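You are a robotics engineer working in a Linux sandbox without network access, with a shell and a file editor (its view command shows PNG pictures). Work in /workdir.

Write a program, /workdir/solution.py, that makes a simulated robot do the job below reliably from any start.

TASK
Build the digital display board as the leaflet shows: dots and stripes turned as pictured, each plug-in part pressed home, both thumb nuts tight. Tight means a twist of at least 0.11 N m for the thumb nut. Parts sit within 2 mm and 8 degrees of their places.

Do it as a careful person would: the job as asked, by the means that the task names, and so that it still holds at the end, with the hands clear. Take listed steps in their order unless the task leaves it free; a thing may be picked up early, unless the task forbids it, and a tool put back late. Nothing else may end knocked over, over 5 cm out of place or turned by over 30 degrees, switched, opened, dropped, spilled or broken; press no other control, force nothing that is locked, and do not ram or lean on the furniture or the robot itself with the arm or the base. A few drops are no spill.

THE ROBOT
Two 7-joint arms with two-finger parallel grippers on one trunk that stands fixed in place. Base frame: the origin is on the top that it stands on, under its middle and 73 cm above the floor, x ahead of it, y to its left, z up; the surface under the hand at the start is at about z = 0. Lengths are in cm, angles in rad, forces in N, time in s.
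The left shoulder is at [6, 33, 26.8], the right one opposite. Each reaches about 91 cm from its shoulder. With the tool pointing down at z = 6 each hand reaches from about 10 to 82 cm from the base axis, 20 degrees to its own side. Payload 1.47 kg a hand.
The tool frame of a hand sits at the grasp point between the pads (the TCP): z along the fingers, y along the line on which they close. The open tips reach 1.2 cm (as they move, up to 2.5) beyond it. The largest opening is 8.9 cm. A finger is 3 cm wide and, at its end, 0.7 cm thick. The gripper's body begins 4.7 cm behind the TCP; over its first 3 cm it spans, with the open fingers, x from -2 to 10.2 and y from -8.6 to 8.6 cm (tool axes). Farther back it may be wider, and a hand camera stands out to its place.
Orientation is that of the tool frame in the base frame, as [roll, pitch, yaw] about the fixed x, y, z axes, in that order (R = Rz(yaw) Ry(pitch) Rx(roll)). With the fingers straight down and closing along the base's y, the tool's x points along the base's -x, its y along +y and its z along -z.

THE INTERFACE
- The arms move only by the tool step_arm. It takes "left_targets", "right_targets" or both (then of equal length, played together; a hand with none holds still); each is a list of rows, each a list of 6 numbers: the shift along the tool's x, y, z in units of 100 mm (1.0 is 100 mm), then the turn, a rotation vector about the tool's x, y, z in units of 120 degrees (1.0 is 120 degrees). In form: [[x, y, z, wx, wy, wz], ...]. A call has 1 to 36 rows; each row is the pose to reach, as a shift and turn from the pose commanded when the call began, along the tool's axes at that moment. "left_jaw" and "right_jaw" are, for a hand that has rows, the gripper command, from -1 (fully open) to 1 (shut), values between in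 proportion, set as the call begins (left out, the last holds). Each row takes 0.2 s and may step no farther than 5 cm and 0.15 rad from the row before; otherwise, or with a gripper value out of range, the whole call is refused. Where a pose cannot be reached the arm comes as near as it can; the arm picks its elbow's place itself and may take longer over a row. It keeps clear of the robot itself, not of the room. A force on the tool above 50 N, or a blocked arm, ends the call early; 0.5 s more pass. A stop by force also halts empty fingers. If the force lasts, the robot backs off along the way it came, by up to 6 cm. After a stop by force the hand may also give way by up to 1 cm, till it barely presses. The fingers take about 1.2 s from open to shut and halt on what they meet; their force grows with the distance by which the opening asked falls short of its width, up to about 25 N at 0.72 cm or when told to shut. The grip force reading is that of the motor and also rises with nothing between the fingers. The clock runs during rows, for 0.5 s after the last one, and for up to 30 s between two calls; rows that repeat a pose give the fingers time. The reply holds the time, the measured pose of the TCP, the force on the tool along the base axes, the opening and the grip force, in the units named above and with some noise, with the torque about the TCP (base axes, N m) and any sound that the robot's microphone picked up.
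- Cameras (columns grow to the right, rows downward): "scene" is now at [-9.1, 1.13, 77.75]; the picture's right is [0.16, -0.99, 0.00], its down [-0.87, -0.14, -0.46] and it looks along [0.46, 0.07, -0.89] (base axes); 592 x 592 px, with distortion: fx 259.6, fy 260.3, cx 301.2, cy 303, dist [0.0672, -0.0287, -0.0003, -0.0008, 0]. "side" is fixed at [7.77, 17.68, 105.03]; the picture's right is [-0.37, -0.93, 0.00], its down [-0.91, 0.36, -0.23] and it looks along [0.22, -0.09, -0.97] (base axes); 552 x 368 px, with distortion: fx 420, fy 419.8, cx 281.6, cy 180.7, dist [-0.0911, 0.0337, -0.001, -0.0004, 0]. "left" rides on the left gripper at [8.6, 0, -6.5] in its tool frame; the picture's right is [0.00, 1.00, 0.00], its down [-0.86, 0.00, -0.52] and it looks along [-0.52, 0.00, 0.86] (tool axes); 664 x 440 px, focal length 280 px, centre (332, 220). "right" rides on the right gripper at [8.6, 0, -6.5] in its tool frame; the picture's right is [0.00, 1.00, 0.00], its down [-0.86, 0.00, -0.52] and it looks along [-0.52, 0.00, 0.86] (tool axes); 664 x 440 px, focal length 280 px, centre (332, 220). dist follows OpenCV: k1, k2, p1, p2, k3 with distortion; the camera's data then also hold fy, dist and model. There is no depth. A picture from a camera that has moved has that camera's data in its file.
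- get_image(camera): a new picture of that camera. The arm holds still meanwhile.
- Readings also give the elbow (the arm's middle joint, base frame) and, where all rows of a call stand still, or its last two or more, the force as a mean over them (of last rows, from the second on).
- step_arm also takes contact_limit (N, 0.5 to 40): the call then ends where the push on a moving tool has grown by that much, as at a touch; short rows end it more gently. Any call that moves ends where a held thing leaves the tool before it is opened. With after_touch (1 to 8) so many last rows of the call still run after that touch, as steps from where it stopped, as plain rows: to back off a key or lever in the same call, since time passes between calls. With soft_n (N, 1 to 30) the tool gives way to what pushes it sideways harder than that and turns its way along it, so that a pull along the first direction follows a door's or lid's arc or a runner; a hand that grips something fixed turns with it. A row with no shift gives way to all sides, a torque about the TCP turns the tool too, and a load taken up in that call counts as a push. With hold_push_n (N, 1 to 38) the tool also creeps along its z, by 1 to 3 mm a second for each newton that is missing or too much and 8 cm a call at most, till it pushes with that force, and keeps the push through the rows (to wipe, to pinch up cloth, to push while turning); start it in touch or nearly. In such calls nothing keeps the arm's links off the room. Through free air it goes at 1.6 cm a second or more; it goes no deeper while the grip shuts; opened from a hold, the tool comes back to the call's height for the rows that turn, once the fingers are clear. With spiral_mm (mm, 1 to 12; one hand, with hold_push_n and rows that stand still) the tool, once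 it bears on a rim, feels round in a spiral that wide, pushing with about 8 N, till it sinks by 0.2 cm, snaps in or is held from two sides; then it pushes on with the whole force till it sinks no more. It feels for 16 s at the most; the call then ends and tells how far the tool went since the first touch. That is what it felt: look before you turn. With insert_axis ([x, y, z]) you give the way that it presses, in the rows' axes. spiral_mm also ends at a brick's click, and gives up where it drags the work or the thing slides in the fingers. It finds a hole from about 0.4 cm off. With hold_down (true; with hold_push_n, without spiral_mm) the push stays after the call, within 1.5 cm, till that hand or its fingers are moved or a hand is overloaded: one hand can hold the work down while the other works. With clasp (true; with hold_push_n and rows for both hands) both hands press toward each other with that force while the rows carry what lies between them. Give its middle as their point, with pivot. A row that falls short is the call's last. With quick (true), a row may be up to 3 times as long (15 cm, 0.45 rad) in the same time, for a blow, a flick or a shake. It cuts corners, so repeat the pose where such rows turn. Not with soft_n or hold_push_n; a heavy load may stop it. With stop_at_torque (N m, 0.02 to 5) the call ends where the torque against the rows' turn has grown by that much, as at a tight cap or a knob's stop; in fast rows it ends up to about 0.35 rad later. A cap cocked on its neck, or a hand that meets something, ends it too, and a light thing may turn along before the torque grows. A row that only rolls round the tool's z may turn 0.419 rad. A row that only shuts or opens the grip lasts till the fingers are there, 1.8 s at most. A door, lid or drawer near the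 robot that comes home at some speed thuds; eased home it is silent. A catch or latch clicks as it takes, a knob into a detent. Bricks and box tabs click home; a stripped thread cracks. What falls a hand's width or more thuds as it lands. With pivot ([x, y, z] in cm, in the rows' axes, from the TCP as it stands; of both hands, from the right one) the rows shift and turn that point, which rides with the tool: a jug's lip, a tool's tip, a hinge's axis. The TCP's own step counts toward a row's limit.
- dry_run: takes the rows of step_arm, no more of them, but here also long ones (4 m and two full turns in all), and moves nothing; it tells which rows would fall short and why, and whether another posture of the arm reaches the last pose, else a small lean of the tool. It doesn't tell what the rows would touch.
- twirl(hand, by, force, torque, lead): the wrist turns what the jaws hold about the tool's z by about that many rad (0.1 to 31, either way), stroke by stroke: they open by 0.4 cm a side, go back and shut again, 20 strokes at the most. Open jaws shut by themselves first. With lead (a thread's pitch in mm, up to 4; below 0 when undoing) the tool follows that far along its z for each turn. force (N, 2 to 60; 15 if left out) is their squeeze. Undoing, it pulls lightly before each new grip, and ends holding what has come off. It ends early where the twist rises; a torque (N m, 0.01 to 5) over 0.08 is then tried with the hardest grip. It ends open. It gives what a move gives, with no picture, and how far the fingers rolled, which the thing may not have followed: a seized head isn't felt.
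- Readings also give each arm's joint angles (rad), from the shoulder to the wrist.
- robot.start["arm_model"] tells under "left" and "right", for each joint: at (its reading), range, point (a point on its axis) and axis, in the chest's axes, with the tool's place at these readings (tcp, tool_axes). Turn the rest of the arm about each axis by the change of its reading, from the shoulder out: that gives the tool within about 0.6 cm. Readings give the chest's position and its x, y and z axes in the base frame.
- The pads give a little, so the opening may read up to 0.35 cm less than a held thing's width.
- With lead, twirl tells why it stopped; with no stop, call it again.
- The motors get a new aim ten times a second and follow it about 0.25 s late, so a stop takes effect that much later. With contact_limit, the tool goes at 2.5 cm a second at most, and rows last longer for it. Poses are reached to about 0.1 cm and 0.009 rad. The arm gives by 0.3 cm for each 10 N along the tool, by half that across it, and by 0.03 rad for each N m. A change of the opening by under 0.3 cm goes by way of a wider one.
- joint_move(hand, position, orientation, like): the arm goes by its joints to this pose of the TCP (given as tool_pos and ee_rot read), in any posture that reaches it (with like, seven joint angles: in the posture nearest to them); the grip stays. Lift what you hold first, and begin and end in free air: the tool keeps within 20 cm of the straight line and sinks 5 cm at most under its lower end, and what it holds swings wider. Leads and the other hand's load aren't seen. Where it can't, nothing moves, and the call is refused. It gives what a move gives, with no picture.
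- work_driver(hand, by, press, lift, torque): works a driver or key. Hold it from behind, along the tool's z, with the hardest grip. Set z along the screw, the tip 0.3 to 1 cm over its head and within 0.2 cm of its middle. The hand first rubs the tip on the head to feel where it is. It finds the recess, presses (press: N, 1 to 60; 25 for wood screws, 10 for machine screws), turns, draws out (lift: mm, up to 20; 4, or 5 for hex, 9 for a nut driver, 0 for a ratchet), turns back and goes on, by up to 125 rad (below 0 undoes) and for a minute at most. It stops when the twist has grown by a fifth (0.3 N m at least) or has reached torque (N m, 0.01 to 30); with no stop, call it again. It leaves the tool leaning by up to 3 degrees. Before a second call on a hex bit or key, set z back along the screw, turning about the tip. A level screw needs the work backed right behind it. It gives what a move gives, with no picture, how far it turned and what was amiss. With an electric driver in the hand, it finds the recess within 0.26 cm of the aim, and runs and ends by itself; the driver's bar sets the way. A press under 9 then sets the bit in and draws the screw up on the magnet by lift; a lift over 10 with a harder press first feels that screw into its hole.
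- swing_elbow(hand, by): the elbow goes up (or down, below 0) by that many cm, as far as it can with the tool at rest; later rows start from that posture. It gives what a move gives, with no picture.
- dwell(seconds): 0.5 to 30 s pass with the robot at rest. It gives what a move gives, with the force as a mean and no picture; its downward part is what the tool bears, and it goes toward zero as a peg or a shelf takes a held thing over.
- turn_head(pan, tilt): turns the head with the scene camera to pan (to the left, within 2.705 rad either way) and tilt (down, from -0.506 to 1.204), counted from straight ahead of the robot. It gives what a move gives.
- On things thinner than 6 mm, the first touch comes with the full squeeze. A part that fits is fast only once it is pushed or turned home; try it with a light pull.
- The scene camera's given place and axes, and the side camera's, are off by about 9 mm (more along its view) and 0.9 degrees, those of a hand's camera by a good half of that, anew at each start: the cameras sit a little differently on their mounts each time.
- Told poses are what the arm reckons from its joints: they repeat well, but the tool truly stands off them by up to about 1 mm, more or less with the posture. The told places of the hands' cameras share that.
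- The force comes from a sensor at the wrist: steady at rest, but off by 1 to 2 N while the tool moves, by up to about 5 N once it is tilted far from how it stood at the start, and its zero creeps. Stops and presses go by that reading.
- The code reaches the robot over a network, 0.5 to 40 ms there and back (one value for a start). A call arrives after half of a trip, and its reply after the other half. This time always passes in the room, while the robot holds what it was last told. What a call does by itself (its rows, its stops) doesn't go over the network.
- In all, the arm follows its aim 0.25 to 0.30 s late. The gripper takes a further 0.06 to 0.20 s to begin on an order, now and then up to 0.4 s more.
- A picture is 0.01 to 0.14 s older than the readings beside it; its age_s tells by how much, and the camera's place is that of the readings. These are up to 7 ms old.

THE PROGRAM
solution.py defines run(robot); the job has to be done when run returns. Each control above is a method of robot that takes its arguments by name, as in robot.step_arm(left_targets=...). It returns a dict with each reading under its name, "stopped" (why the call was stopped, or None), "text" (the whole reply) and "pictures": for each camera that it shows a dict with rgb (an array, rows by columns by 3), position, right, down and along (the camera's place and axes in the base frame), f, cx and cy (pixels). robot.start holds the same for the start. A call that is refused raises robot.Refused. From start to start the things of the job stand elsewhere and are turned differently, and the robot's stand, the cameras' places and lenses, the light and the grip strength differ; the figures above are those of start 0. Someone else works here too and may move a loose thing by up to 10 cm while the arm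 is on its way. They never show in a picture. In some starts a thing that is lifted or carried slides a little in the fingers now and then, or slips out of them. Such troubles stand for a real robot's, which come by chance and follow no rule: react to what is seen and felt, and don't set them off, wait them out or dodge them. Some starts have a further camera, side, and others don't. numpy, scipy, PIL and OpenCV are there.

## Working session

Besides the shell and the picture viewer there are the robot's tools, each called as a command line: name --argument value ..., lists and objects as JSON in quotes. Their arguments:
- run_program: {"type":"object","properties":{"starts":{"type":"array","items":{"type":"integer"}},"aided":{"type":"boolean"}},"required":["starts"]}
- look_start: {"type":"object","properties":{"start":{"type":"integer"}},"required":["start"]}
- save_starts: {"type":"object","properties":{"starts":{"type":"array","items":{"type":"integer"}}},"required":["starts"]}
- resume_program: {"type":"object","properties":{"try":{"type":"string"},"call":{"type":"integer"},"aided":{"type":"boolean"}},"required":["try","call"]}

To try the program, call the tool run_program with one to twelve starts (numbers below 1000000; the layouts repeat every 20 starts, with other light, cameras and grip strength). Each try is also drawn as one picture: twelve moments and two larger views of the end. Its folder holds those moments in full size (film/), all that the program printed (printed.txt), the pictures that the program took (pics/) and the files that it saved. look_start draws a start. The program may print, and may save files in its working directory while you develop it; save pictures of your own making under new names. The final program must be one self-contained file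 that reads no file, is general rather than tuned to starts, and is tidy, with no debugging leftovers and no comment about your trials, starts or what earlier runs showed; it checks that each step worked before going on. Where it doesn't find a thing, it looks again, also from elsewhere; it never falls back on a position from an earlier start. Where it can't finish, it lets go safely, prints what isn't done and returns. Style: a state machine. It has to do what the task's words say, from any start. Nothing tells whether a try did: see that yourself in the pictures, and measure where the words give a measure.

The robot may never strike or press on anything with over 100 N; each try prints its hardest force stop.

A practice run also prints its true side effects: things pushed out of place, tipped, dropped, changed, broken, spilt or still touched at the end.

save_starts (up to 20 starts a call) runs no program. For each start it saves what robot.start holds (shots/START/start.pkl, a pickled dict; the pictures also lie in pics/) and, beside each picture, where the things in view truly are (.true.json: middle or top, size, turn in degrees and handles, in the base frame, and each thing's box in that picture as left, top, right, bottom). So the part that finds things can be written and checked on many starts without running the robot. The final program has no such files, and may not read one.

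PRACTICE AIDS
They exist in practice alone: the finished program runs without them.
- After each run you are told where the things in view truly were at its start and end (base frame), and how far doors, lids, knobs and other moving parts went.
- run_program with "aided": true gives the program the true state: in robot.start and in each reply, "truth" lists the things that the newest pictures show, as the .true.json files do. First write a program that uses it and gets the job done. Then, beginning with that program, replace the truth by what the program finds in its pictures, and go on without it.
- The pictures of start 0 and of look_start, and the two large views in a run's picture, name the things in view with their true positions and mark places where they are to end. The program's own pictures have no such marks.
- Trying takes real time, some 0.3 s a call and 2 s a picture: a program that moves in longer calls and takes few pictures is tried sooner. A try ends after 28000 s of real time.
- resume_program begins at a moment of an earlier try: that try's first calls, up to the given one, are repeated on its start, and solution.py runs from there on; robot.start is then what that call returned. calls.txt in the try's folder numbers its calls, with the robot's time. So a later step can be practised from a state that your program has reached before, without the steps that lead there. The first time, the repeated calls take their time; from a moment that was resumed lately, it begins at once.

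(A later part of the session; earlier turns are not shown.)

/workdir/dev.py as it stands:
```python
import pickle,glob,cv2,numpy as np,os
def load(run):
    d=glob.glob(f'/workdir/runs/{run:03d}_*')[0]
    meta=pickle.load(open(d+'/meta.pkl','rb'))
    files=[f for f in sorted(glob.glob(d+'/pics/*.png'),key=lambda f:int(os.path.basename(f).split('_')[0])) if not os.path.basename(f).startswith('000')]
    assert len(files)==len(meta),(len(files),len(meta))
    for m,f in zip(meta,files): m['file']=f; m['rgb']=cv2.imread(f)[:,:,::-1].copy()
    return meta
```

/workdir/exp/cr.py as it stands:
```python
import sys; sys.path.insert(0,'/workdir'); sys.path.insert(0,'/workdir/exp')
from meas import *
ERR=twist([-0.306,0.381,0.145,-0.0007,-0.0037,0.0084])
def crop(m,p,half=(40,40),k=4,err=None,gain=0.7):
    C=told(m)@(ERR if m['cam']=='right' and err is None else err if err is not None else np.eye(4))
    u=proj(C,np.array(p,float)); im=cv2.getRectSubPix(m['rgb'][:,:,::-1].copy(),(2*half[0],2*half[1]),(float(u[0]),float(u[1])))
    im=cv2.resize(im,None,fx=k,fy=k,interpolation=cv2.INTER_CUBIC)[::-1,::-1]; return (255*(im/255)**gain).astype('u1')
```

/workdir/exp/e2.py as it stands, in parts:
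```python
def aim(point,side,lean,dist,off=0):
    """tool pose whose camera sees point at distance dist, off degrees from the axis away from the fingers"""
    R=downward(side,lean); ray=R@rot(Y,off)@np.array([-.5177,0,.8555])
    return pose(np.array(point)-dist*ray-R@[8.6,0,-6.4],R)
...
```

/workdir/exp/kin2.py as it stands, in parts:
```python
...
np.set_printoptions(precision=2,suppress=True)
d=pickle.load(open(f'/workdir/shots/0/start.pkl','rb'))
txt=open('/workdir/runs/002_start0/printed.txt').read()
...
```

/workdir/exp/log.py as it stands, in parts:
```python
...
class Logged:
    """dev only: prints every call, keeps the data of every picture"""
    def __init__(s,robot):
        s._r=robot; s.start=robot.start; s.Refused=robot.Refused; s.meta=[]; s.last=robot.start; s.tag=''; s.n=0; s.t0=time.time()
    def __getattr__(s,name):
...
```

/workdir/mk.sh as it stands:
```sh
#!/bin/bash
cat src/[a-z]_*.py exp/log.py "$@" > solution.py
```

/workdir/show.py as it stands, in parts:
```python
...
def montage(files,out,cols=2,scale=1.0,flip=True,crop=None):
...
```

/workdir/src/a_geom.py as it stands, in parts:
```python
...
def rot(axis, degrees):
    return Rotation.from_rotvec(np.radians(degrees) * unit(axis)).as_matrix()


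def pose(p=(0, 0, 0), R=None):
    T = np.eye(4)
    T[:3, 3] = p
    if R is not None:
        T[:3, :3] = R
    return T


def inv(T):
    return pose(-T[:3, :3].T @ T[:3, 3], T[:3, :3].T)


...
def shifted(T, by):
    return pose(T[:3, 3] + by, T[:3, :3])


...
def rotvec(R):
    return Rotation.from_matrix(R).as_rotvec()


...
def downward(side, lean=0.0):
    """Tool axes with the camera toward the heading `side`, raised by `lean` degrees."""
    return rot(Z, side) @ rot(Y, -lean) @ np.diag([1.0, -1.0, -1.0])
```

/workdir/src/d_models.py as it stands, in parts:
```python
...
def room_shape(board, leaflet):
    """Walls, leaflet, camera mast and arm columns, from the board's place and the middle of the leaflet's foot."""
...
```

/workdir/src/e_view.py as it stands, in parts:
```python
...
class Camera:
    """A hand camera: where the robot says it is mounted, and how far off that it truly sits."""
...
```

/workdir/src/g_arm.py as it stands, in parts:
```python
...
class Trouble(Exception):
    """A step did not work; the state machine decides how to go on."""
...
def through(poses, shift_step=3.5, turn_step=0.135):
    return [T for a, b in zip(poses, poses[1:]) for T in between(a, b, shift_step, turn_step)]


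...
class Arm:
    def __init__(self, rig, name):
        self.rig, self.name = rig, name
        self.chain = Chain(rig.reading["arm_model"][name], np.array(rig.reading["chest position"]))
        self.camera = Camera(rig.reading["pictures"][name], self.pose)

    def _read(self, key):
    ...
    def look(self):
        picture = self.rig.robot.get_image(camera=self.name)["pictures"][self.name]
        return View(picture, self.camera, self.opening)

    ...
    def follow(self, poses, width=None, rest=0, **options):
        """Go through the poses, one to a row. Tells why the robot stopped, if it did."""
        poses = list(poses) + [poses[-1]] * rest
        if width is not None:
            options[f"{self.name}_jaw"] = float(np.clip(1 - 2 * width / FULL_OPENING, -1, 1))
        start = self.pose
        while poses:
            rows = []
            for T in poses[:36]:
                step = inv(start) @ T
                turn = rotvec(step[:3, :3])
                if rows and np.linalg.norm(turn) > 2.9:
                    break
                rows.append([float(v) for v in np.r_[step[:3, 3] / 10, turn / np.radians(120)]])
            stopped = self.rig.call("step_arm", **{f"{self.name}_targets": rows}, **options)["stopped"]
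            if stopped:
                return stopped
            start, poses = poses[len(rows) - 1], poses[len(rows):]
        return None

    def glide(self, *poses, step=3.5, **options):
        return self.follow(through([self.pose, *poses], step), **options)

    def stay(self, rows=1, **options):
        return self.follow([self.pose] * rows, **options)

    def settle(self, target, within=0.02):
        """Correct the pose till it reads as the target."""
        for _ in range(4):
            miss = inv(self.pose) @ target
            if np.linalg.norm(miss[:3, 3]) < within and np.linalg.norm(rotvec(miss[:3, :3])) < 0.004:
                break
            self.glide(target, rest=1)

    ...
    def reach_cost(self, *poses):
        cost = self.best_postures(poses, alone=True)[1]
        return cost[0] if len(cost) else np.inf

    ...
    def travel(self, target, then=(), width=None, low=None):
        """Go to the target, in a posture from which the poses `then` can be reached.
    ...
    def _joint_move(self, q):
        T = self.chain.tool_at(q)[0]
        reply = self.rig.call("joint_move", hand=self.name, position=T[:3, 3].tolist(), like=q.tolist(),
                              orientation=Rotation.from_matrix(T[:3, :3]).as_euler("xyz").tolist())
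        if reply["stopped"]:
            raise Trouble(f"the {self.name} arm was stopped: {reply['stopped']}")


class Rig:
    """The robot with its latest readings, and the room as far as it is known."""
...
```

View /workdir/v/m.png

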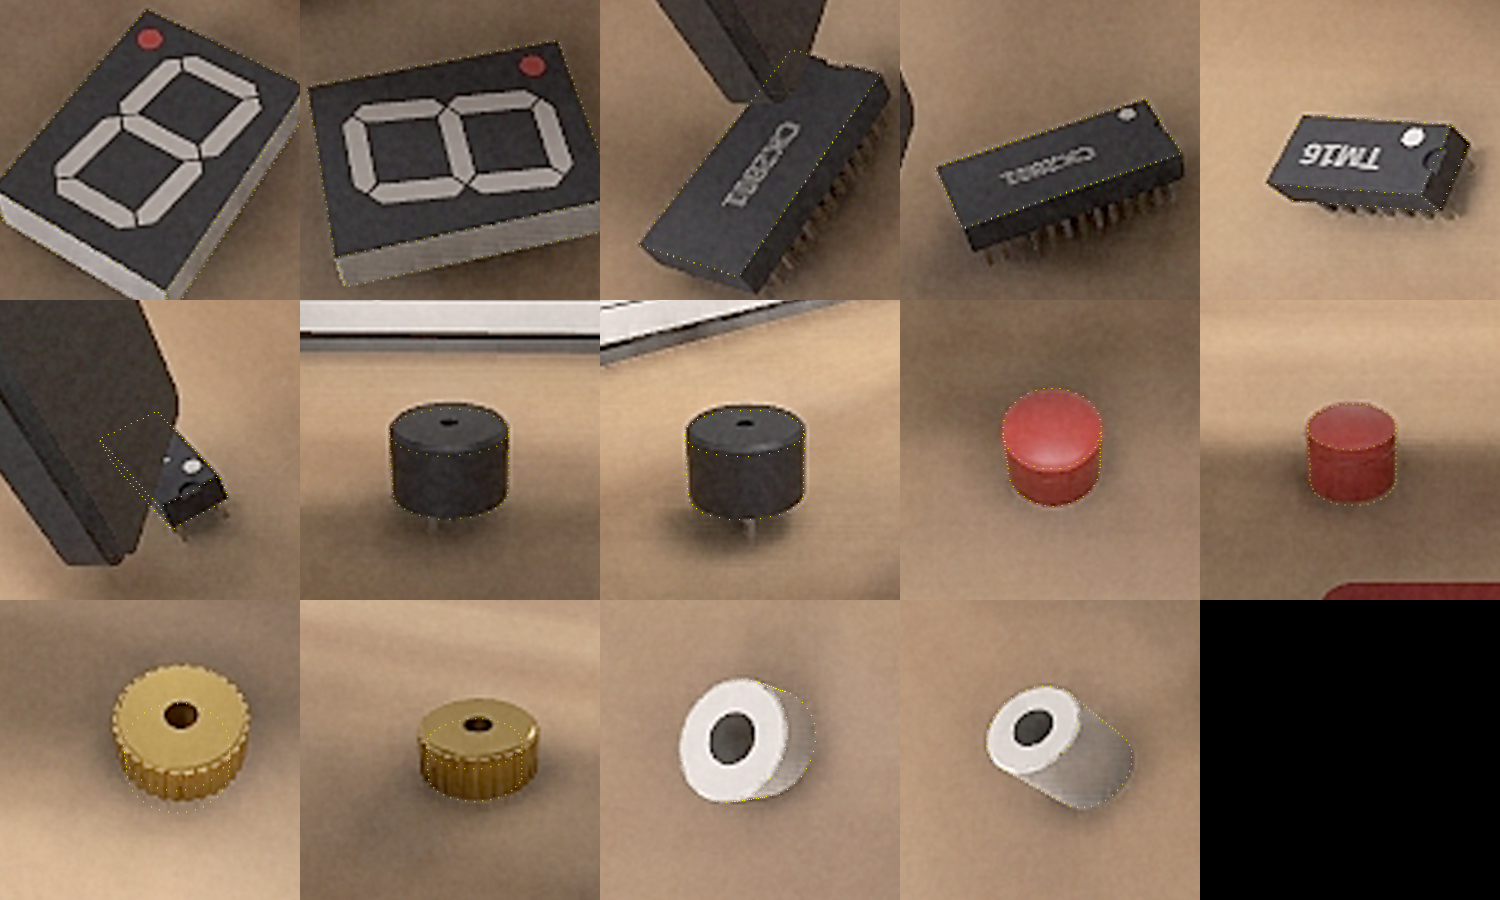

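```bash
cd /workdir && cat > exp/plib.py <<'E'
TB=pose([33.1,2.25,0],rot(Z,-90))
def tip(w): return np.sqrt(5.5**2-(w/2-0.9)**2)-3.12
def setup(robot):
    global rig,L,R,rb
    rb=Logged(robot); rig=Rig(rb); rig.room=room_shape([33.1,2.25],pose([52,10,0]))
    L,R=rig.arms['left'],rig.arms['right']
def pic(a,tag): rb.tag=tag; return a.look()
def say(*a): print('>>',*a)
def truth(name):
    for t in rig.reading.get('truth') or []:
        if name in t['name']: print('      truth',t['name'],t['centre'],t['yaw'],t.get('tilt'),t.get('foot_top_z'))
def down(a,by,step=0.04,**o):
    return a.follow(through([a.pose,shifted(a.pose,-by*Z)],step),rest=0,**o)
def go(a,T,**o):
    a.glide(T,rest=1,**o); a.settle(T)
def grab(a,T,w,then=(),tag=''):
    a.travel(shifted(T,2.5*Z),then=[T,*then],width=w+1.2); pic(a,tag+' above'); go(a,T); pic(a,tag+' before')
    a.follow([T],width=0,rest=3); pic(a,tag+' closed'); a.glide(shifted(T,3*Z),rest=1); pic(a,tag+' lifted')
def probe(a,T,depth,offs):
    for o in offs:
        S=shifted(T,np.array([o[0],o[1],0])); 
        if len(o)>2: S=pose(S[:3,3],rot(Z,o[2])@S[:3,:3])
        go(a,shifted(S,0.25*Z)); f0=a.force
        a.follow(through([shifted(S,0.25*Z),shifted(S,-depth*Z)],0.05),rest=3)
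        say('probe',o,'miss',(a.pose[:3,3]-S[:3,3]).round(3),'dF',(a.force-f0).round(1),'tq',a.torque)
        a.glide(shifted(S,0.25*Z))
E
cat > exp/e3.py <<'E'
def run(robot):
    setup(robot); L.travel(pose([30,39,24],downward(10)))
    for p,w in (((14,18),0),((14,18),3.4),((48,-4),0),((48,-4),2)):
        R.travel(pose([*p,3.0],downward(-90)),width=w,low=(lambda p:True) if w else None); R.stay(4); f0=R.force
        down(R,1.0,contact_limit=2); R.stay(3); say('touch',p,w,R.pose[2,3],tip(w),R.force-f0)
        R.glide(shifted(R.pose,Z))
    P=pose([22.368,16.465,0],rot(Z,102.44)); S=TB@pose([-5.1,3.3,2.01])
    G=pose([0,0,0.6+tip(3.4)],downward(0))
    if R.reach_cost(P@G,S@G)>R.reach_cost(P@G@pose(R=rot(Z,180)),S@G@pose(R=rot(Z,180))): G=G@pose(R=rot(Z,180))
    grab(R,P@G,3.4,tag='digit')
    R.travel(shifted(S@G,0.5*Z)); go(R,shifted(S@G,0.3*Z)); pic(R,'digit hover')
    T=shifted(S@G,0.05*Z)
    probe(R,T,0.25,[(0,0),(.05,0),(.1,0),(.15,0),(.2,0),(-.05,0),(-.1,0),(-.15,0),(-.2,0),(0,.05),(0,.1),(0,.15),(0,.2),(0,-.05),(0,-.1),(0,-.15),(0,-.2)])
    pic(R,'digit after')
E
./mk.sh exp/plib.py exp/e3.py
```

```text
(no output)
```

run_program --starts '[0]' --aided true

```text
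start 0: the program crashed; ended at 31 s after 13 calls; force stops 0; side effects: none; picture: runs/005_start0/film.png
truly, at the start (base frame, cm): coin cell middle [29.8, -28.6, 2.0], turned -90.0 degrees; red window pane middle [38.8, -23.3, 2.1], turned -90.0 degrees; digit module middle [40.1, 38.7, 0.7], turned 132.0 degrees; digit module middle [30.6, 32.3, 1.8], turned 131.0 degrees; digit module middle [31.3, 44.1, 0.7], turned 129.0 degrees; digit module middle [22.3, 16.5, 0.7], turned 103.0 degrees; colon module middle [46.2, 40.4, 0.7], turned 153.0 degrees; long chip middle [19.3, 21.4, 0.5], turned -153.0 degrees; short chip middle [44.6, 12.4, 0.5], turned 86.0 degrees; blue capacitor middle [25.1, 36.6, 0.7], turned -178.0 degrees; brown capacitor middle [23.9, 9.3, 0.5], turned 118.0 degrees; orange relay middle [31.7, 37.8, 1.0], turned 57.0 degrees; buzzer module middle [45.2, 5.3, 0.8], turned -37.0 degrees; white fuse middle [29.7, -23.7, 2.0], turned -90.0 degrees; red button cap middle [45.7, -14.6, 0.5], turned 132.0 degrees; yellow button cap middle [58.3, -21.4, 0.5], turned 74.0 degrees
truly, at the end (base frame, cm): white spacer middle [18.3, 11.7, 0.9], turned -7.0 degrees; red window pane middle [38.8, -23.3, 2.1], turned -90.0 degrees; digit module middle [40.1, 38.7, 0.7], turned 132.0 degrees; digit module middle [30.6, 32.3, 1.8], turned 131.0 degrees; digit module middle [31.3, 44.1, 0.7], turned 129.0 degrees; digit module middle [22.3, 16.5, 0.7], turned 103.0 degrees; colon module middle [46.2, 40.4, 0.7], turned 153.0 degrees; long chip middle [19.3, 21.4, 0.5], turned -153.0 degrees; short chip middle [44.6, 12.4, 0.5], turned 86.0 degrees; blue capacitor middle [25.1, 36.6, 0.7], turned -178.0 degrees; brown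 capacitor middle [23.9, 9.3, 0.5], turned 118.0 degrees; orange relay middle [31.7, 37.8, 1.0], turned 57.0 degrees; buzzer module middle [45.2, 5.3, 0.8], turned -37.0 degrees; white fuse middle [29.7, -23.7, 2.0], turned -90.0 degrees; red button cap middle [45.7, -14.6, 0.5], turned 132.0 degrees; yellow button cap middle [58.3, -21.4, 0.5], turned 74.0 degrees
   #1 5.1 step_ l 22  p=[31.66, 36.41, 24.37] F=[0.0, 0.0, -0.2] w=8.88 g=0.0  
   #2 6.8 step_ l 6  p=[29.94, 38.96, 23.94] F=[-0.2, -0.2, 0.1] w=8.88 g=0.1  
   #3 13.6 joint r 0  p=[14.05, 17.98, 11.46] F=[0.0, -0.1, -0.3] w=8.88 g=0.1  
   #4 15.0 step_ r 4 {'right_jaw': 1.0} p=[13.9, 18.06, 3.04] F=[-0.2, 0.3, 0.1] w=0.68 g=1.6  
   #5 16.4 step_ r 4  p=[13.92, 18.06, 3.05] F=[0.5, 0.1, -0.3] w=0.0 g=20.2  
   #6 20.6 step_ r 26 {'contact_limit': 2} p=[13.92, 18.05, 2.4] F=[0.2, 0.4, 0.0] w=0.0 g=21.0 stopped in row 18 (right hand): the force on the tool changed by as much as was asked; the commanded pose now lies on the row's line, as far along as the tool got 
   #7 21.8 step_ r 3  p=[13.92, 18.05, 2.4] F=[-0.1, 0.4, 0.0] w=0.0 g=20.6  
>> touch (14, 18) 0 2.4 2.3058639865002144 [-0.6  0.3  0.3]
   #8 22.6 step_ r 1  p=[13.94, 17.95, 3.36] F=[0.0, 0.1, -0.7] w=0.0 g=19.8  
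   #9 23.6 step_ r 2 {'right_jaw': 0.24} p=[13.96, 18.08, 3.02] F=[-0.3, 0.3, -0.4] w=3.4 g=0.0  
   #10 25.0 step_ r 4  p=[13.96, 18.07, 3.03] F=[0.0, 0.3, -0.3] w=3.4 g=0.0  
   #11 29.1 step_ r 26 {'contact_limit': 2} p=[14.05, 18.09, 2.4] F=[-0.3, 0.0, 0.5] w=3.4 g=0.1 stopped in row 18 (right hand): the force on the tool changed by as much as was asked; the commanded pose now lies on the row's line, as far along as the tool got 
   #12 30.3 step_ r 3  p=[14.05, 18.09, 2.4] F=[-0.4, 0.2, 0.3] w=3.4 g=0.0  
>> touch (14, 18) 3.4 2.4 2.321507144165116 [-0.4 -0.1  0.6]
   #13 31.1 step_ r 1  p=[14.04, 18.03, 3.43] F=[0.1, 0.3, -0.3] w=3.4 g=0.2  
Traceback (most recent call last):
  File "solution.py", line 625, in run
    R.travel(pose([*p,3.0],downward(-90)),width=w,low=(lambda p:True) if w else None); R.stay(4); f0=R.force
    ~~~~~~~~^^^^^^^^^^^^^^^^^^^^^^^^^^^^^^^^^^^^^^^^^^^^^^^^^^^^^^^^^^^^^^^^^^^^^^^^^
  File "solution.py", line 530, in travel
    raise Trouble(f"the {self.name} arm can't reach {target[:3, 3].round(1)}")
<run_path>.Trouble: the right arm can't reach [48. -4.  3.]
```

```bash
cd /workdir && sed -i 's/for p,w in (((14,18),0),((14,18),3.4),((48,-4),0),((48,-4),2)):/for p,w in (((44,-4),0),):/' exp/e3.py && sed -i 's/-3.12/-3.03/' exp/plib.py && ./mk.sh exp/plib.py exp/e3.py
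```

```text
(no output)
```

run_program --starts '[0]' --aided true

```text
start 0: the program ran to its end; ended at 204 s after 148 calls; force stops 0; side effects: d digit4 is still touched; picture: runs/006_start0/film.png
truly, at the start (base frame, cm): coin cell middle [29.8, -28.6, 2.0], turned -90.0 degrees; red window pane middle [38.8, -23.3, 2.1], turned -90.0 degrees; digit module middle [40.1, 38.7, 0.7], turned 132.0 degrees; digit module middle [30.6, 32.3, 1.8], turned 131.0 degrees; digit module middle [31.3, 44.1, 0.7], turned 129.0 degrees; digit module middle [22.3, 16.5, 0.7], turned 103.0 degrees; colon module middle [46.2, 40.4, 0.7], turned 153.0 degrees; long chip middle [19.3, 21.4, 0.5], turned -153.0 degrees; short chip middle [44.6, 12.4, 0.5], turned 86.0 degrees; blue capacitor middle [25.1, 36.6, 0.7], turned -178.0 degrees; brown capacitor middle [23.9, 9.3, 0.5], turned 118.0 degrees; orange relay middle [31.7, 37.8, 1.0], turned 57.0 degrees; buzzer module middle [45.2, 5.3, 0.8], turned -37.0 degrees; white fuse middle [29.7, -23.7, 2.0], turned -90.0 degrees; red button cap middle [45.7, -14.6, 0.5], turned 132.0 degrees; yellow button cap middle [58.3, -21.4, 0.5], turned 74.0 degrees
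truly, at the end (base frame, cm): red window pane middle [38.8, -23.3, 2.1], turned -90.0 degrees; digit module middle [40.1, 38.7, 0.7], turned 132.0 degrees; digit module middle [30.6, 32.3, 1.8], turned 131.0 degrees; digit module middle [31.3, 44.1, 0.7], turned 129.0 degrees; digit module middle [36.3, 7.2, 2.7], turned -90.0 degrees; colon module middle [46.2, 40.4, 0.7], turned 153.0 degrees; long chip middle [19.3, 21.4, 0.5], turned -153.0 degrees; short chip middle [44.6, 12.4, 0.5], turned 86.0 degrees; blue capacitor middle [25.1, 36.6, 0.7], turned -178.0 degrees; brown capacitor middle [23.9, 9.3, 0.5], turned 118.0 degrees; orange relay middle [31.7, 37.8, 1.0], turned 57.0 degrees; buzzer module middle [45.2, 5.3, 0.8], turned -37.0 degrees; white fuse middle [29.7, -23.7, 2.0], turned -90.0 degrees; red button cap middle [45.7, -14.6, 0.5], turned 132.0 degrees; yellow button cap middle [58.3, -21.4, 0.5], turned 74.0 degrees; thumb nut middle [22.8, 4.7, 0.4], turned -9.0 degrees
170.8 step_ r 2  p=[36.36, 7.26, 5.16] F=[3.5, 6.2, -2.8] w=3.4 g=24.8  
   #123 171.8 step_ r 2  p=[36.36, 7.25, 5.22] F=[3.6, 5.0, -2.8] w=3.4 g=24.8  
   #124 172.8 step_ r 2  p=[36.35, 7.27, 5.4] F=[2.2, 4.1, -1.4] w=3.4 g=25.1  
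   #125 176.2 step_ r 14  p=[36.39, 7.28, 5.1] F=[0.1, 1.3, 5.0] w=3.4 g=24.4  
>> probe (0, -0.05) miss [-0.01  -0.02   0.028] dF [-2.1 -2.8  6.4] tq [-0.01 -0.15  0.05]
   #126 176.9 step_ r 1  p=[36.37, 7.28, 5.09] F=[1.7, 2.9, 0.7] w=3.4 g=25.2  
   #127 177.9 step_ r 2  p=[36.36, 7.29, 5.22] F=[1.3, 3.4, -1.5] w=3.4 g=25.0  
   #128 178.9 step_ r 2  p=[36.36, 7.24, 5.28] F=[1.0, 3.9, -1.8] w=3.4 g=24.7  
   #129 179.9 step_ r 2  p=[36.36, 7.26, 5.33] F=[-0.5, 3.4, -1.6] w=3.4 g=25.3  
   #130 180.9 step_ r 2  p=[36.36, 7.26, 5.33] F=[-0.2, 3.3, -1.6] w=3.4 g=24.7  
   #131 181.9 step_ r 2  p=[36.37, 7.29, 5.35] F=[0.3, 3.4, -1.1] w=3.4 g=25.0  
   #132 185.3 step_ r 14  p=[36.37, 7.25, 5.1] F=[-1.4, 2.8, 3.7] w=3.4 g=24.5  
>> probe (0, -0.1) miss [-0.03  -0.     0.028] dF [-1.7 -0.6  4.8] tq [0.   0.03 0.05]
   #133 186.1 step_ r 1  p=[36.42, 7.27, 5.1] F=[-1.2, 4.1, -0.5] w=3.4 g=24.4  
   #134 187.1 step_ r 2  p=[36.39, 7.26, 5.3] F=[-0.8, 5.8, -1.1] w=3.4 g=25.3  
   #135 188.1 step_ r 2  p=[36.39, 7.26, 5.3] F=[-1.0, 6.0, -1.4] w=3.4 g=24.7  
   #136 189.1 step_ r 2  p=[36.37, 7.25, 5.46] F=[-0.6, 7.8, -1.5] w=3.4 g=25.1  
   #137 190.0 step_ r 2  p=[36.43, 7.24, 5.29] F=[-1.1, 7.6, -1.3] w=3.4 g=24.6  
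   #138 191.0 step_ r 2  p=[36.38, 7.24, 5.33] F=[-0.7, 8.6, -1.3] w=3.4 g=25.2  
   #139 194.4 step_ r 14  p=[36.38, 7.29, 5.12] F=[-2.6, 6.2, 5.4] w=3.4 g=23.8  
>> probe (0, -0.15) miss [-0.02   0.09   0.048] dF [-1.9 -2.4  6.7] tq [0.06 0.   0.08]
   #140 195.2 step_ r 1  p=[36.38, 7.23, 5.1] F=[-1.3, 8.9, 0.9] w=3.4 g=25.2  
   #141 196.2 step_ r 2  p=[36.41, 7.22, 5.33] F=[-1.1, 11.2, -0.6] w=3.4 g=24.8  
   #142 197.2 step_ r 2  p=[36.39, 7.22, 5.29] F=[-0.9, 11.4, -1.0] w=3.4 g=24.4  
   #143 198.2 step_ r 2  p=[36.37, 7.2, 5.31] F=[-0.8, 13.1, -0.7] w=3.4 g=24.9  
   #144 199.2 step_ r 2  p=[36.37, 7.19, 5.37] F=[-0.7, 14.3, -0.5] w=3.4 g=25.5  
   #145 200.2 step_ r 2  p=[36.41, 7.2, 5.34] F=[-1.8, 14.5, -0.8] w=3.4 g=24.8  
   #146 203.6 step_ r 14  p=[36.39, 7.26, 5.13] F=[-2.1, 14.3, 4.1] w=3.4 g=25.2  
>> probe (0, -0.2) miss [-0.01   0.11   0.058] dF [-0.3 -0.2  4.9] tq [ 0.33 -0.02  0.16]
   #147 204.3 step_ r 1  p=[36.41, 7.25, 5.17] F=[-0.6, 17.3, -0.8] w=3.4 g=25.0  
   #148 pic 5 right digit after
```

```bash
cd /workdir && cut -c1-130 runs/006_start0/printed.txt | sed -n '3,62p'; grep '>>' runs/006_start0/printed.txt; python3 - <<'E'
import sys; sys.path.insert(0,'/workdir/exp')
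from cr import *
m=load(6)
montage([x['file'] for x in m],'v/m.png',3,2,crop=(200,40,464,260))
E
```

```text
   #3 13.1 step_ r 22 {'right_jaw': 1.0} p=[41.85, -5.17, 18.97] F=[-0.1, 0.0, 0.3] w=0.0 g=20.0  
   #4 17.3 step_ r 18 {'right_jaw': 1.0} p=[43.96, -4.01, 2.97] F=[0.4, 0.2, -0.2] w=0.0 g=20.4  
   #5 18.7 step_ r 4  p=[43.95, -3.99, 2.99] F=[0.2, 0.4, 0.0] w=0.0 g=20.2  
   #6 23.0 step_ r 26 {'contact_limit': 2} p=[43.95, -4.0, 2.38] F=[-0.1, -0.1, 0.3] w=0.0 g=20.1 stopped in row 19 (right hand): 
   #7 24.2 step_ r 3  p=[43.96, -3.99, 2.38] F=[-0.1, 0.1, -0.1] w=0.0 g=19.9  
>> touch (44, -4) 0 2.38 2.3958639865002147 [-0.3 -0.3 -0.1]
   #8 25.2 step_ r 1  p=[44.02, -3.96, 3.44] F=[-0.2, 0.4, -0.6] w=0.0 g=19.8  
   #9 28.9 step_ r 15 {'right_jaw': -0.03} p=[22.27, 16.36, 5.43] F=[-0.1, 0.4, -0.1] w=4.6 g=0.0  
   #10 pic 0 right digit above
   #11 29.9 step_ r 2  p=[22.33, 16.53, 3.0] F=[-0.1, 0.0, 0.0] w=4.6 g=0.0  
   #12 30.9 step_ r 2  p=[22.45, 16.38, 3.03] F=[0.3, 0.0, -0.1] w=4.6 g=0.1  
   #13 31.9 step_ r 2  p=[22.33, 16.51, 3.02] F=[-0.2, 0.3, -0.3] w=4.6 g=0.0  
   #14 32.9 step_ r 2  p=[22.33, 16.52, 3.01] F=[0.0, 0.5, -0.2] w=4.6 g=0.1  
   #15 33.9 step_ r 2  p=[22.46, 16.41, 3.01] F=[0.2, 0.2, -0.2] w=4.6 g=0.1  
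   #16 pic 1 right digit before
   #17 35.9 step_ r 4 {'right_jaw': 1.0} p=[22.29, 16.52, 3.02] F=[0.1, 0.2, 0.0] w=3.4 g=25.4  
   #18 pic 2 right digit closed
   #19 36.9 step_ r 2  p=[22.35, 16.39, 5.97] F=[0.2, 0.0, -0.8] w=3.4 g=25.1  
   #20 pic 3 right digit lifted
   #21 42.2 step_ r 23  p=[35.9, 7.82, 11.51] F=[0.2, 0.1, -0.6] w=3.4 g=24.7  
   #22 43.6 step_ r 4  p=[36.45, 7.35, 5.41] F=[0.2, 0.2, -0.2] w=3.4 g=24.8  
   #23 44.6 step_ r 2  p=[36.39, 7.37, 5.35] F=[-0.4, 0.4, 0.1] w=3.4 g=24.6  
   #24 45.6 step_ r 2  p=[36.39, 7.4, 5.37] F=[-0.9, 0.4, -0.1] w=3.4 g=25.1  
   #25 46.5 step_ r 2  p=[36.38, 7.26, 5.33] F=[-2.1, 0.0, 0.3] w=3.4 g=24.9  
   #26 47.5 step_ r 2  p=[36.37, 7.37, 5.3] F=[-2.6, -1.0, 0.2] w=3.4 g=24.6  
   #27 48.5 step_ r 2  p=[36.38, 7.41, 5.31] F=[-2.7, -0.7, 0.0] w=3.4 g=24.9  
   #28 pic 4 right digit hover
   #29 49.6 step_ r 2  p=[36.36, 7.38, 5.31] F=[-3.2, 1.0, 0.1] w=3.4 g=24.8  
   #30 50.6 step_ r 2  p=[36.36, 7.38, 5.31] F=[-3.2, 1.1, 0.3] w=3.4 g=25.2  
   #31 51.5 step_ r 2  p=[36.39, 7.37, 5.36] F=[-4.7, 1.0, -0.5] w=3.4 g=25.1  
   #32 52.5 step_ r 2  p=[36.38, 7.36, 5.35] F=[-4.8, 1.2, 0.0] w=3.4 g=25.1  
   #33 53.5 step_ r 2  p=[36.39, 7.33, 5.32] F=[-4.9, 1.0, 1.0] w=3.4 g=24.2  
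   #34 56.9 step_ r 14  p=[36.37, 7.38, 5.01] F=[-5.8, -0.7, 5.0] w=3.4 g=24.8  
>> probe (0, 0) miss [-0.03   0.03  -0.062] dF [-0.9 -1.7  4. ] tq [-0.02  0.12  0.01]
   #35 57.9 step_ r 1  p=[36.38, 7.33, 5.04] F=[-3.6, 2.1, -1.7] w=3.4 g=24.4  
   #36 58.9 step_ r 2  p=[36.39, 7.29, 5.25] F=[-5.0, -0.1, -0.4] w=3.4 g=24.5  
   #37 59.9 step_ r 2  p=[36.41, 7.31, 5.3] F=[-6.7, 0.2, -0.8] w=3.4 g=25.1  
   #38 60.9 step_ r 2  p=[36.41, 7.31, 5.3] F=[-7.0, 0.1, -0.8] w=3.4 g=24.6  
   #39 61.9 step_ r 2  p=[36.41, 7.35, 5.33] F=[-8.2, -2.0, -0.3] w=3.4 g=24.5  
   #40 62.9 step_ r 2  p=[36.4, 7.4, 5.33] F=[-8.8, -1.1, 0.7] w=3.4 g=24.6  
   #41 66.2 step_ r 14  p=[36.38, 7.5, 5.15] F=[-11.3, -1.1, 6.5] w=3.4 g=25.5  
>> probe (0.05, 0) miss [-0.07   0.15   0.078] dF [-2.5  0.   5.8] tq [-0.11  0.32  0.02]
   #42 67.0 step_ r 1  p=[36.39, 7.47, 5.15] F=[-9.7, 2.0, 1.4] w=3.4 g=25.3  
   #43 68.0 step_ r 2  p=[36.4, 7.39, 5.19] F=[-10.8, 3.2, 0.6] w=3.4 g=24.5  
   #44 69.0 step_ r 2  p=[36.43, 7.28, 5.29] F=[-12.1, 2.3, -0.1] w=3.4 g=25.5  
   #45 70.0 step_ r 2  p=[36.44, 7.29, 5.3] F=[-14.1, -0.3, 0.5] w=3.4 g=24.9  
   #46 71.0 step_ r 2  p=[36.43, 7.29, 5.29] F=[-14.1, 0.0, 0.8] w=3.4 g=24.9  
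   #47 72.0 step_ r 2  p=[36.42, 7.27, 5.28] F=[-15.7, -2.3, 2.5] w=3.4 g=24.9  
   #48 75.4 step_ r 14  p=[36.4, 7.46, 5.13] F=[-18.7, -3.9, 7.2] w=3.4 g=25.3  
>> probe (0.1, 0) miss [-0.1    0.11   0.058] dF [-3.  -1.6  4.7] tq [-0.14  0.48  0.  ]
   #49 76.2 step_ r 1  p=[36.4, 7.46, 5.13] F=[-19.0, -1.5, 4.6] w=3.4 g=24.8  
   #50 77.2 step_ r 2  p=[36.39, 7.44, 5.16] F=[-19.2, 2.7, 0.2] w=3.4 g=25.2  
   #51 78.2 step_ r 2  p=[36.48, 7.44, 5.43] F=[-20.9, 2.5, 2.3] w=3.4 g=24.9  
   #52 79.1 step_ r 2  p=[36.47, 7.44, 5.43] F=[-21.6, 3.9, 3.0] w=3.4 g=24.3  
   #53 80.1 step_ r 2  p=[36.48, 7.43, 5.3] F=[-23.1, 4.4, 2.4] w=3.4 g=25.0  
   #54 81.1 step_ r 2  p=[36.5, 7.42, 5.31] F=[-24.5, 5.6, 2.9] w=3.4 g=25.2  
   #55 84.5 step_ r 14  p=[36.41, 7.45, 5.14] F=[-27.1, 3.4, 9.4] w=3.4 g=25.2  
>> probe (0.15, 0) miss [-0.14   0.1    0.068] dF [-2.6 -2.2  6.5] tq [ 0.08  0.77 -0.04]
   #56 85.3 step_ r 1  p=[36.42, 7.44, 5.14] F=[-26.9, 6.6, 4.7] w=3.4 g=24.7  
   #57 86.3 step_ r 2  p=[36.46, 7.37, 5.16] F=[-28.6, 8.3, 3.4] w=3.4 g=24.6  
>> touch (44, -4) 0 2.38 2.3958639865002147 [-0.3 -0.3 -0.1]
>> probe (0, 0) miss [-0.03   0.03  -0.062] dF [-0.9 -1.7  4. ] tq [-0.02  0.12  0.01]
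>> probe (0.05, 0) miss [-0.07   0.15   0.078] dF [-2.5  0.   5.8] tq [-0.11  0.32  0.02]
>> probe (0.1, 0) miss [-0.1    0.11   0.058] dF [-3.  -1.6  4.7] tq [-0.14  0.48  0.  ]
>> probe (0.15, 0) miss [-0.14   0.1    0.068] dF [-2.6 -2.2  6.5] tq [ 0.08  0.77 -0.04]
>> probe (0.2, 0) miss [-0.08  -0.01   0.108] dF [-3.  -3.9  9.1] tq [-0.1   1.18  0.  ]
>> probe (-0.05, 0) miss [ 0.11  -0.07   0.138] dF [-1.  -5.1  7.8] tq [-0.02  0.64  0.02]
>> probe (-0.1, 0) miss [0.14  0.06  0.138] dF [ 0.9 -2.3  6.4] tq [-0.14  0.18 -0.01]
>> probe (-0.15, 0) miss [0.1   0.09  0.128] dF [-0.2 -0.9  5.6] tq [-0.15 -0.27 -0.04]
>> probe (-0.2, 0) miss [ 0.14  -0.01   0.148] dF [-0.8 -3.1  7.3] tq [-0.05 -0.67  0.  ]
>> probe (0, 0.05) miss [-0.07   0.02   0.058] dF [-3.9 -4.1  7.4] tq [-0.17 -0.5  -0.05]
>> probe (0, 0.1) miss [-0.06   0.03   0.068] dF [-2.4 -1.   6.2] tq [-0.27 -0.36 -0.05]
>> probe (0, 0.15) miss [ 0.03  -0.02   0.118] dF [-2.2 -3.7  7. ] tq [-0.13  0.01 -0.05]
>> probe (0, 0.2) miss [0.16  0.14  0.258] dF [-1.3 -1.9  8.6] tq [-0.04 -0.18 -0.01]
>> probe (0, -0.05) miss [-0.01  -0.02   0.028] dF [-2.1 -2.8  6.4] tq [-0.01 -0.15  0.05]
>> probe (0, -0.1) miss [-0.03  -0.     0.028] dF [-1.7 -0.6  4.8] tq [0.   0.03 0.05]
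>> probe (0, -0.15) miss [-0.02   0.09   0.048] dF [-1.9 -2.4  6.7] tq [0.06 0.   0.08]
>> probe (0, -0.2) miss [-0.01   0.11   0.058] dF [-0.3 -0.2  4.9] tq [ 0.33 -0.02  0.16]
```

View /workdir/v/m.png

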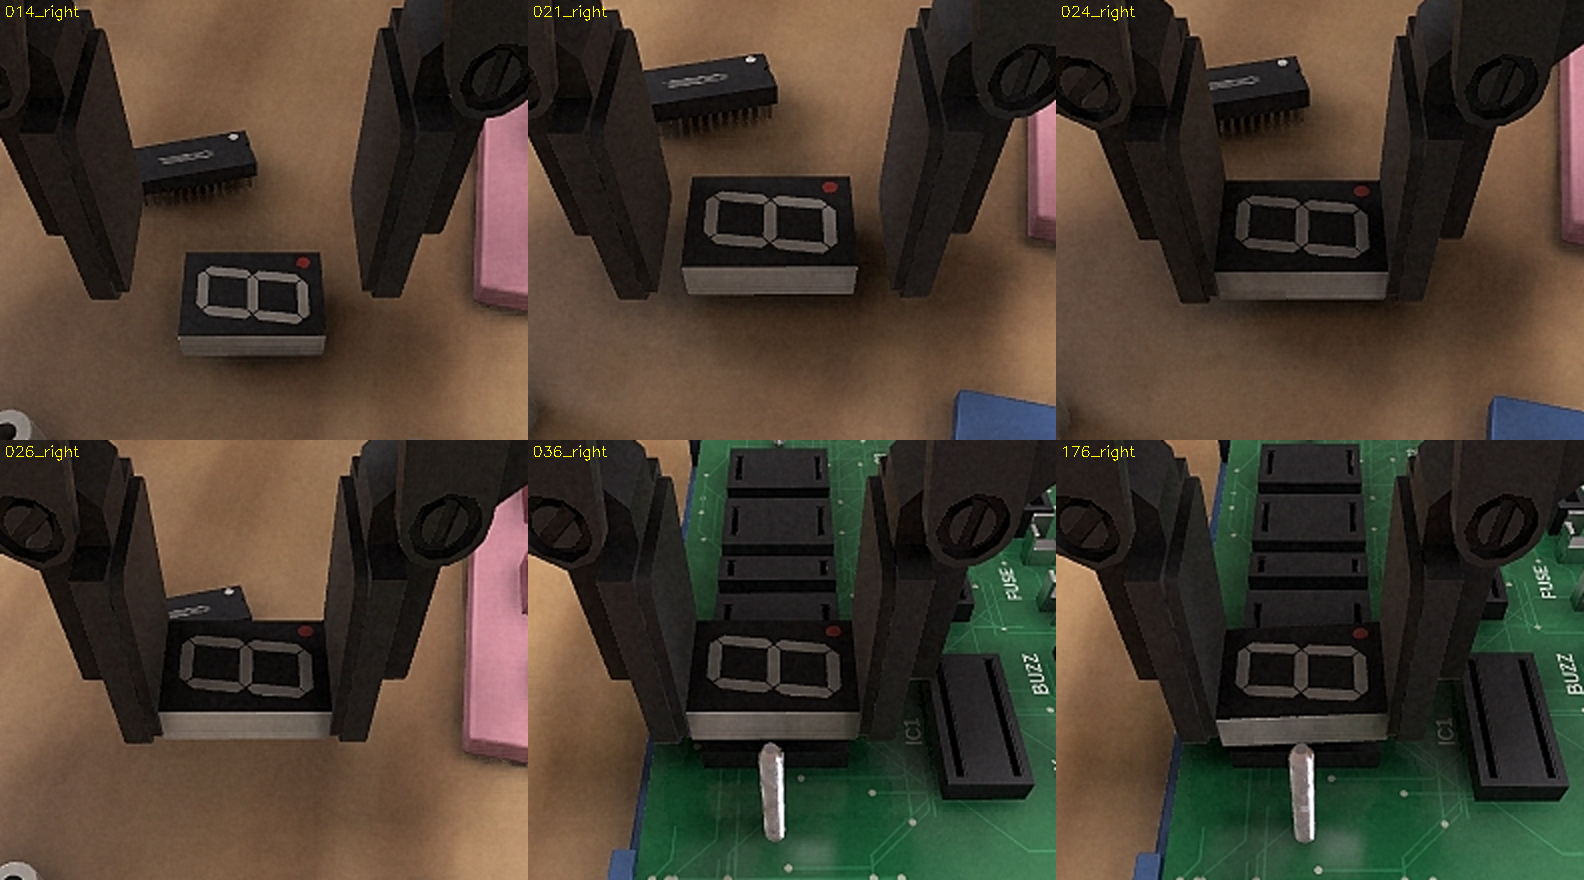

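```bash
cd /workdir && python3 - <<'E'
import re
s=open('src/g_arm.py').read()
s=s.replace('''        self.camera = Camera(rig.reading["pictures"][name], self.pose)
''','''        self.camera = Camera(rig.reading["pictures"][name] if name in rig.reading["pictures"] else rig.robot.get_image(camera=name)["pictures"][name], self.pose)
        self.aim = self.pose
''')
s=s.replace('''        start = self.pose
        while poses:''','''        while poses:''').replace("step = inv(start) @ T","step = inv(self.aim) @ T")
s=s.replace('''            if stopped:
                return stopped
            start, poses = poses[len(rows) - 1], poses[len(rows):]
''','''            if stopped:
                self.aim = self.pose
                return stopped
            self.aim, poses = poses[len(rows) - 1], poses[len(rows):]
''')
s=s.replace("through([self.pose, *poses], step)","through([self.aim, *poses], step)").replace("[self.pose] * rows","[self.aim] * rows")
s=s.replace('''        if reply["stopped"]:
            raise Trouble(f"the {self.name} arm was stopped''','''        self.aim = self.pose if reply["stopped"] else T
        if reply["stopped"]:
            raise Trouble(f"the {self.name} arm was stopped''')
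open('src/g_arm.py','w').write(s)
s=open('exp/log.py').read()
s=s.replace("s._r=robot; s.start=robot.start;","s._r=robot; s.start=robot.start;")
open('exp/log.py','w').write(s)
import pickle
d=pickle.load(open('shots/0/start.pkl','rb')); print(d.keys()); print(d['arm_model']['right'])
E
cat runs/006_start0/calls.txt | sed -n 15,30p | cut -c1-150; python3 -c "
import sys; sys.path.insert(0,'/workdir')
from dev import *
for m in load(6): print(m['tag'],m['T']['right'][:3,3],[(t['centre'],t['foot_top_z'],t['tilt']) for t in m['truth'] if 'digit' in t['name'] and t['centre'][1]<20])"
```

```text
dict_keys(['stopped', 'text', 't', 'left_tool_pos', 'left_ee_rot', 'left_ft_force', 'left_ft_torque', 'left_opening', 'left_gripper_force', 'left_joint angles', 'left_elbow', 'right_tool_pos', 'right_ee_rot', 'right_ft_force', 'right_ft_torque', 'right_opening', 'right_gripper_force', 'right_joint angles', 'right_elbow', 'chest position', 'chest axes', 'head pan, tilt', 'pictures', 'arm_model'])
{'at': [0.69115, -0.20752, -0.01484, 2.04797, -0.00209, 1.30044, -2.46458], 'range': [[-3.05433, 3.05433], [-2.02458, 2.05949], [-3.05433, 3.05433], [-0.05236, 3.15905], [-3.05433, 3.05433], [-1.65806, 3.10669], [-3.05433, 3.05433]], 'point': [[6.0, -33.0, 0.0], [6.0, -33.0, 0.0], [1.35, -36.85, 28.67], [5.36, -33.63, 29.76], [32.7, -11.66, 28.1], [32.7, -11.66, 28.1], [38.62, -6.89, 18.4]], 'axis': [[0.0, 0.0, 1.0], [-0.6374, 0.7705, 0.0], [-0.1588, -0.1313, 0.9785], [-0.6262, 0.7797, 0.0031], [0.751, 0.6042, -0.2664], [-0.6266, 0.7793, 0.001], [-0.0002, 0.0012, -1.0]], 'slides': [False, False, False, False, False, False, False], 'tcp': [38.62, -6.87, 3.43], 'tool_axes': [[-1.0, -0.0002, 0.0002], [-0.0002, 1.0, 0.0012], [-0.0002, 0.0012, -1.0]]}
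15 33.9 s step_arm
16 33.9 s get_image
17 35.9 s step_arm
18 35.9 s get_image
19 36.9 s step_arm
20 37.0 s get_image
21 42.2 s step_arm
22 43.6 s step_arm
23 44.6 s step_arm
24 45.6 s step_arm
25 46.5 s step_arm
26 47.5 s step_arm
27 48.5 s step_arm
28 48.6 s get_image
29 49.6 s step_arm
30 50.6 s step_arm
digit above [22.27 16.36  5.43] [([22.3, 16.5, 0.7], [0.0, 1.4], 0)]
digit before [22.46 16.41  3.01] [([22.3, 16.5, 0.7], [0.0, 1.4], 0)]
digit closed [22.29 16.52  3.02] [([22.3, 16.5, 0.7], [0.0, 1.4], 0)]
digit lifted [22.35 16.39  5.97] [([22.3, 16.4, 3.7], [3.0, 4.4], 0)]
digit hover [36.38  7.41  5.31] [([36.3, 7.4, 3.0], [2.3, 3.7], 1)]
digit after [36.41  7.25  5.17] [([36.3, 7.2, 2.7], [1.9, 3.5], 3)]
```

```bash
cd /workdir && python3 - <<'E'
s=open('exp/log.py').read()
s=s.replace("s._r=robot; s.start=robot.start;","""s._r=robot; s.start=dict(robot.start)
        if 'arm_model' not in s.start:
            s.start['arm_model']=_pickle.load(open('/workdir/shots/0/start.pkl','rb'))['arm_model']
        s.start.setdefault('pictures',{})
       """)
open('exp/log.py','w').write(s)
E
cat > exp/e4.py <<'E'
def run(robot):
    setup(robot)
    S=TB@pose([-5.1,3.3,2.01])
    T=pose([36.4,7.35,8],downward(90))
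    R.glide(T,rest=1)
    for i in range(3): R.stay(2)
    say('small steps x')
    for k in (1,2,3,4,3,2,1,0,-1): R.follow([shifted(T,0.04*k*X)],rest=1); say(k,(R.pose[:3,3]-R.aim[:3,3]).round(2),rotvec(R.pose[:3,:3]@R.aim[:3,:3].T).round(4))
    say('small steps y')
    for k in (1,2,3,4,3,2,1,0,-1): R.follow([shifted(T,0.04*k*Y)],rest=1); say(k,(R.pose[:3,3]-R.aim[:3,3]).round(2),rotvec(R.pose[:3,:3]@R.aim[:3,:3].T).round(4))
    say('down')
    for z in (6.2,6.0,5.8,5.7,5.6,5.5,5.4,5.3,5.2,5.1,5.0,4.9,4.8,4.7,4.6,4.5,4.4,4.3):
        R.follow([pose([36.4,7.35,z],T[:3,:3])],rest=2); say(z,(R.pose[:3,3]-R.aim[:3,3]).round(2),R.force)
    pic(R,'in'); 
    for z in (4.6,4.9,5.2,5.5):
        R.follow([pose([36.4,7.35,z],T[:3,:3])],rest=2); say(z,(R.pose[:3,3]-R.aim[:3,3]).round(2),R.force)
    pic(R,'pulled')
E
./mk.sh exp/plib.py exp/e4.py
```

```text
(no output)
```

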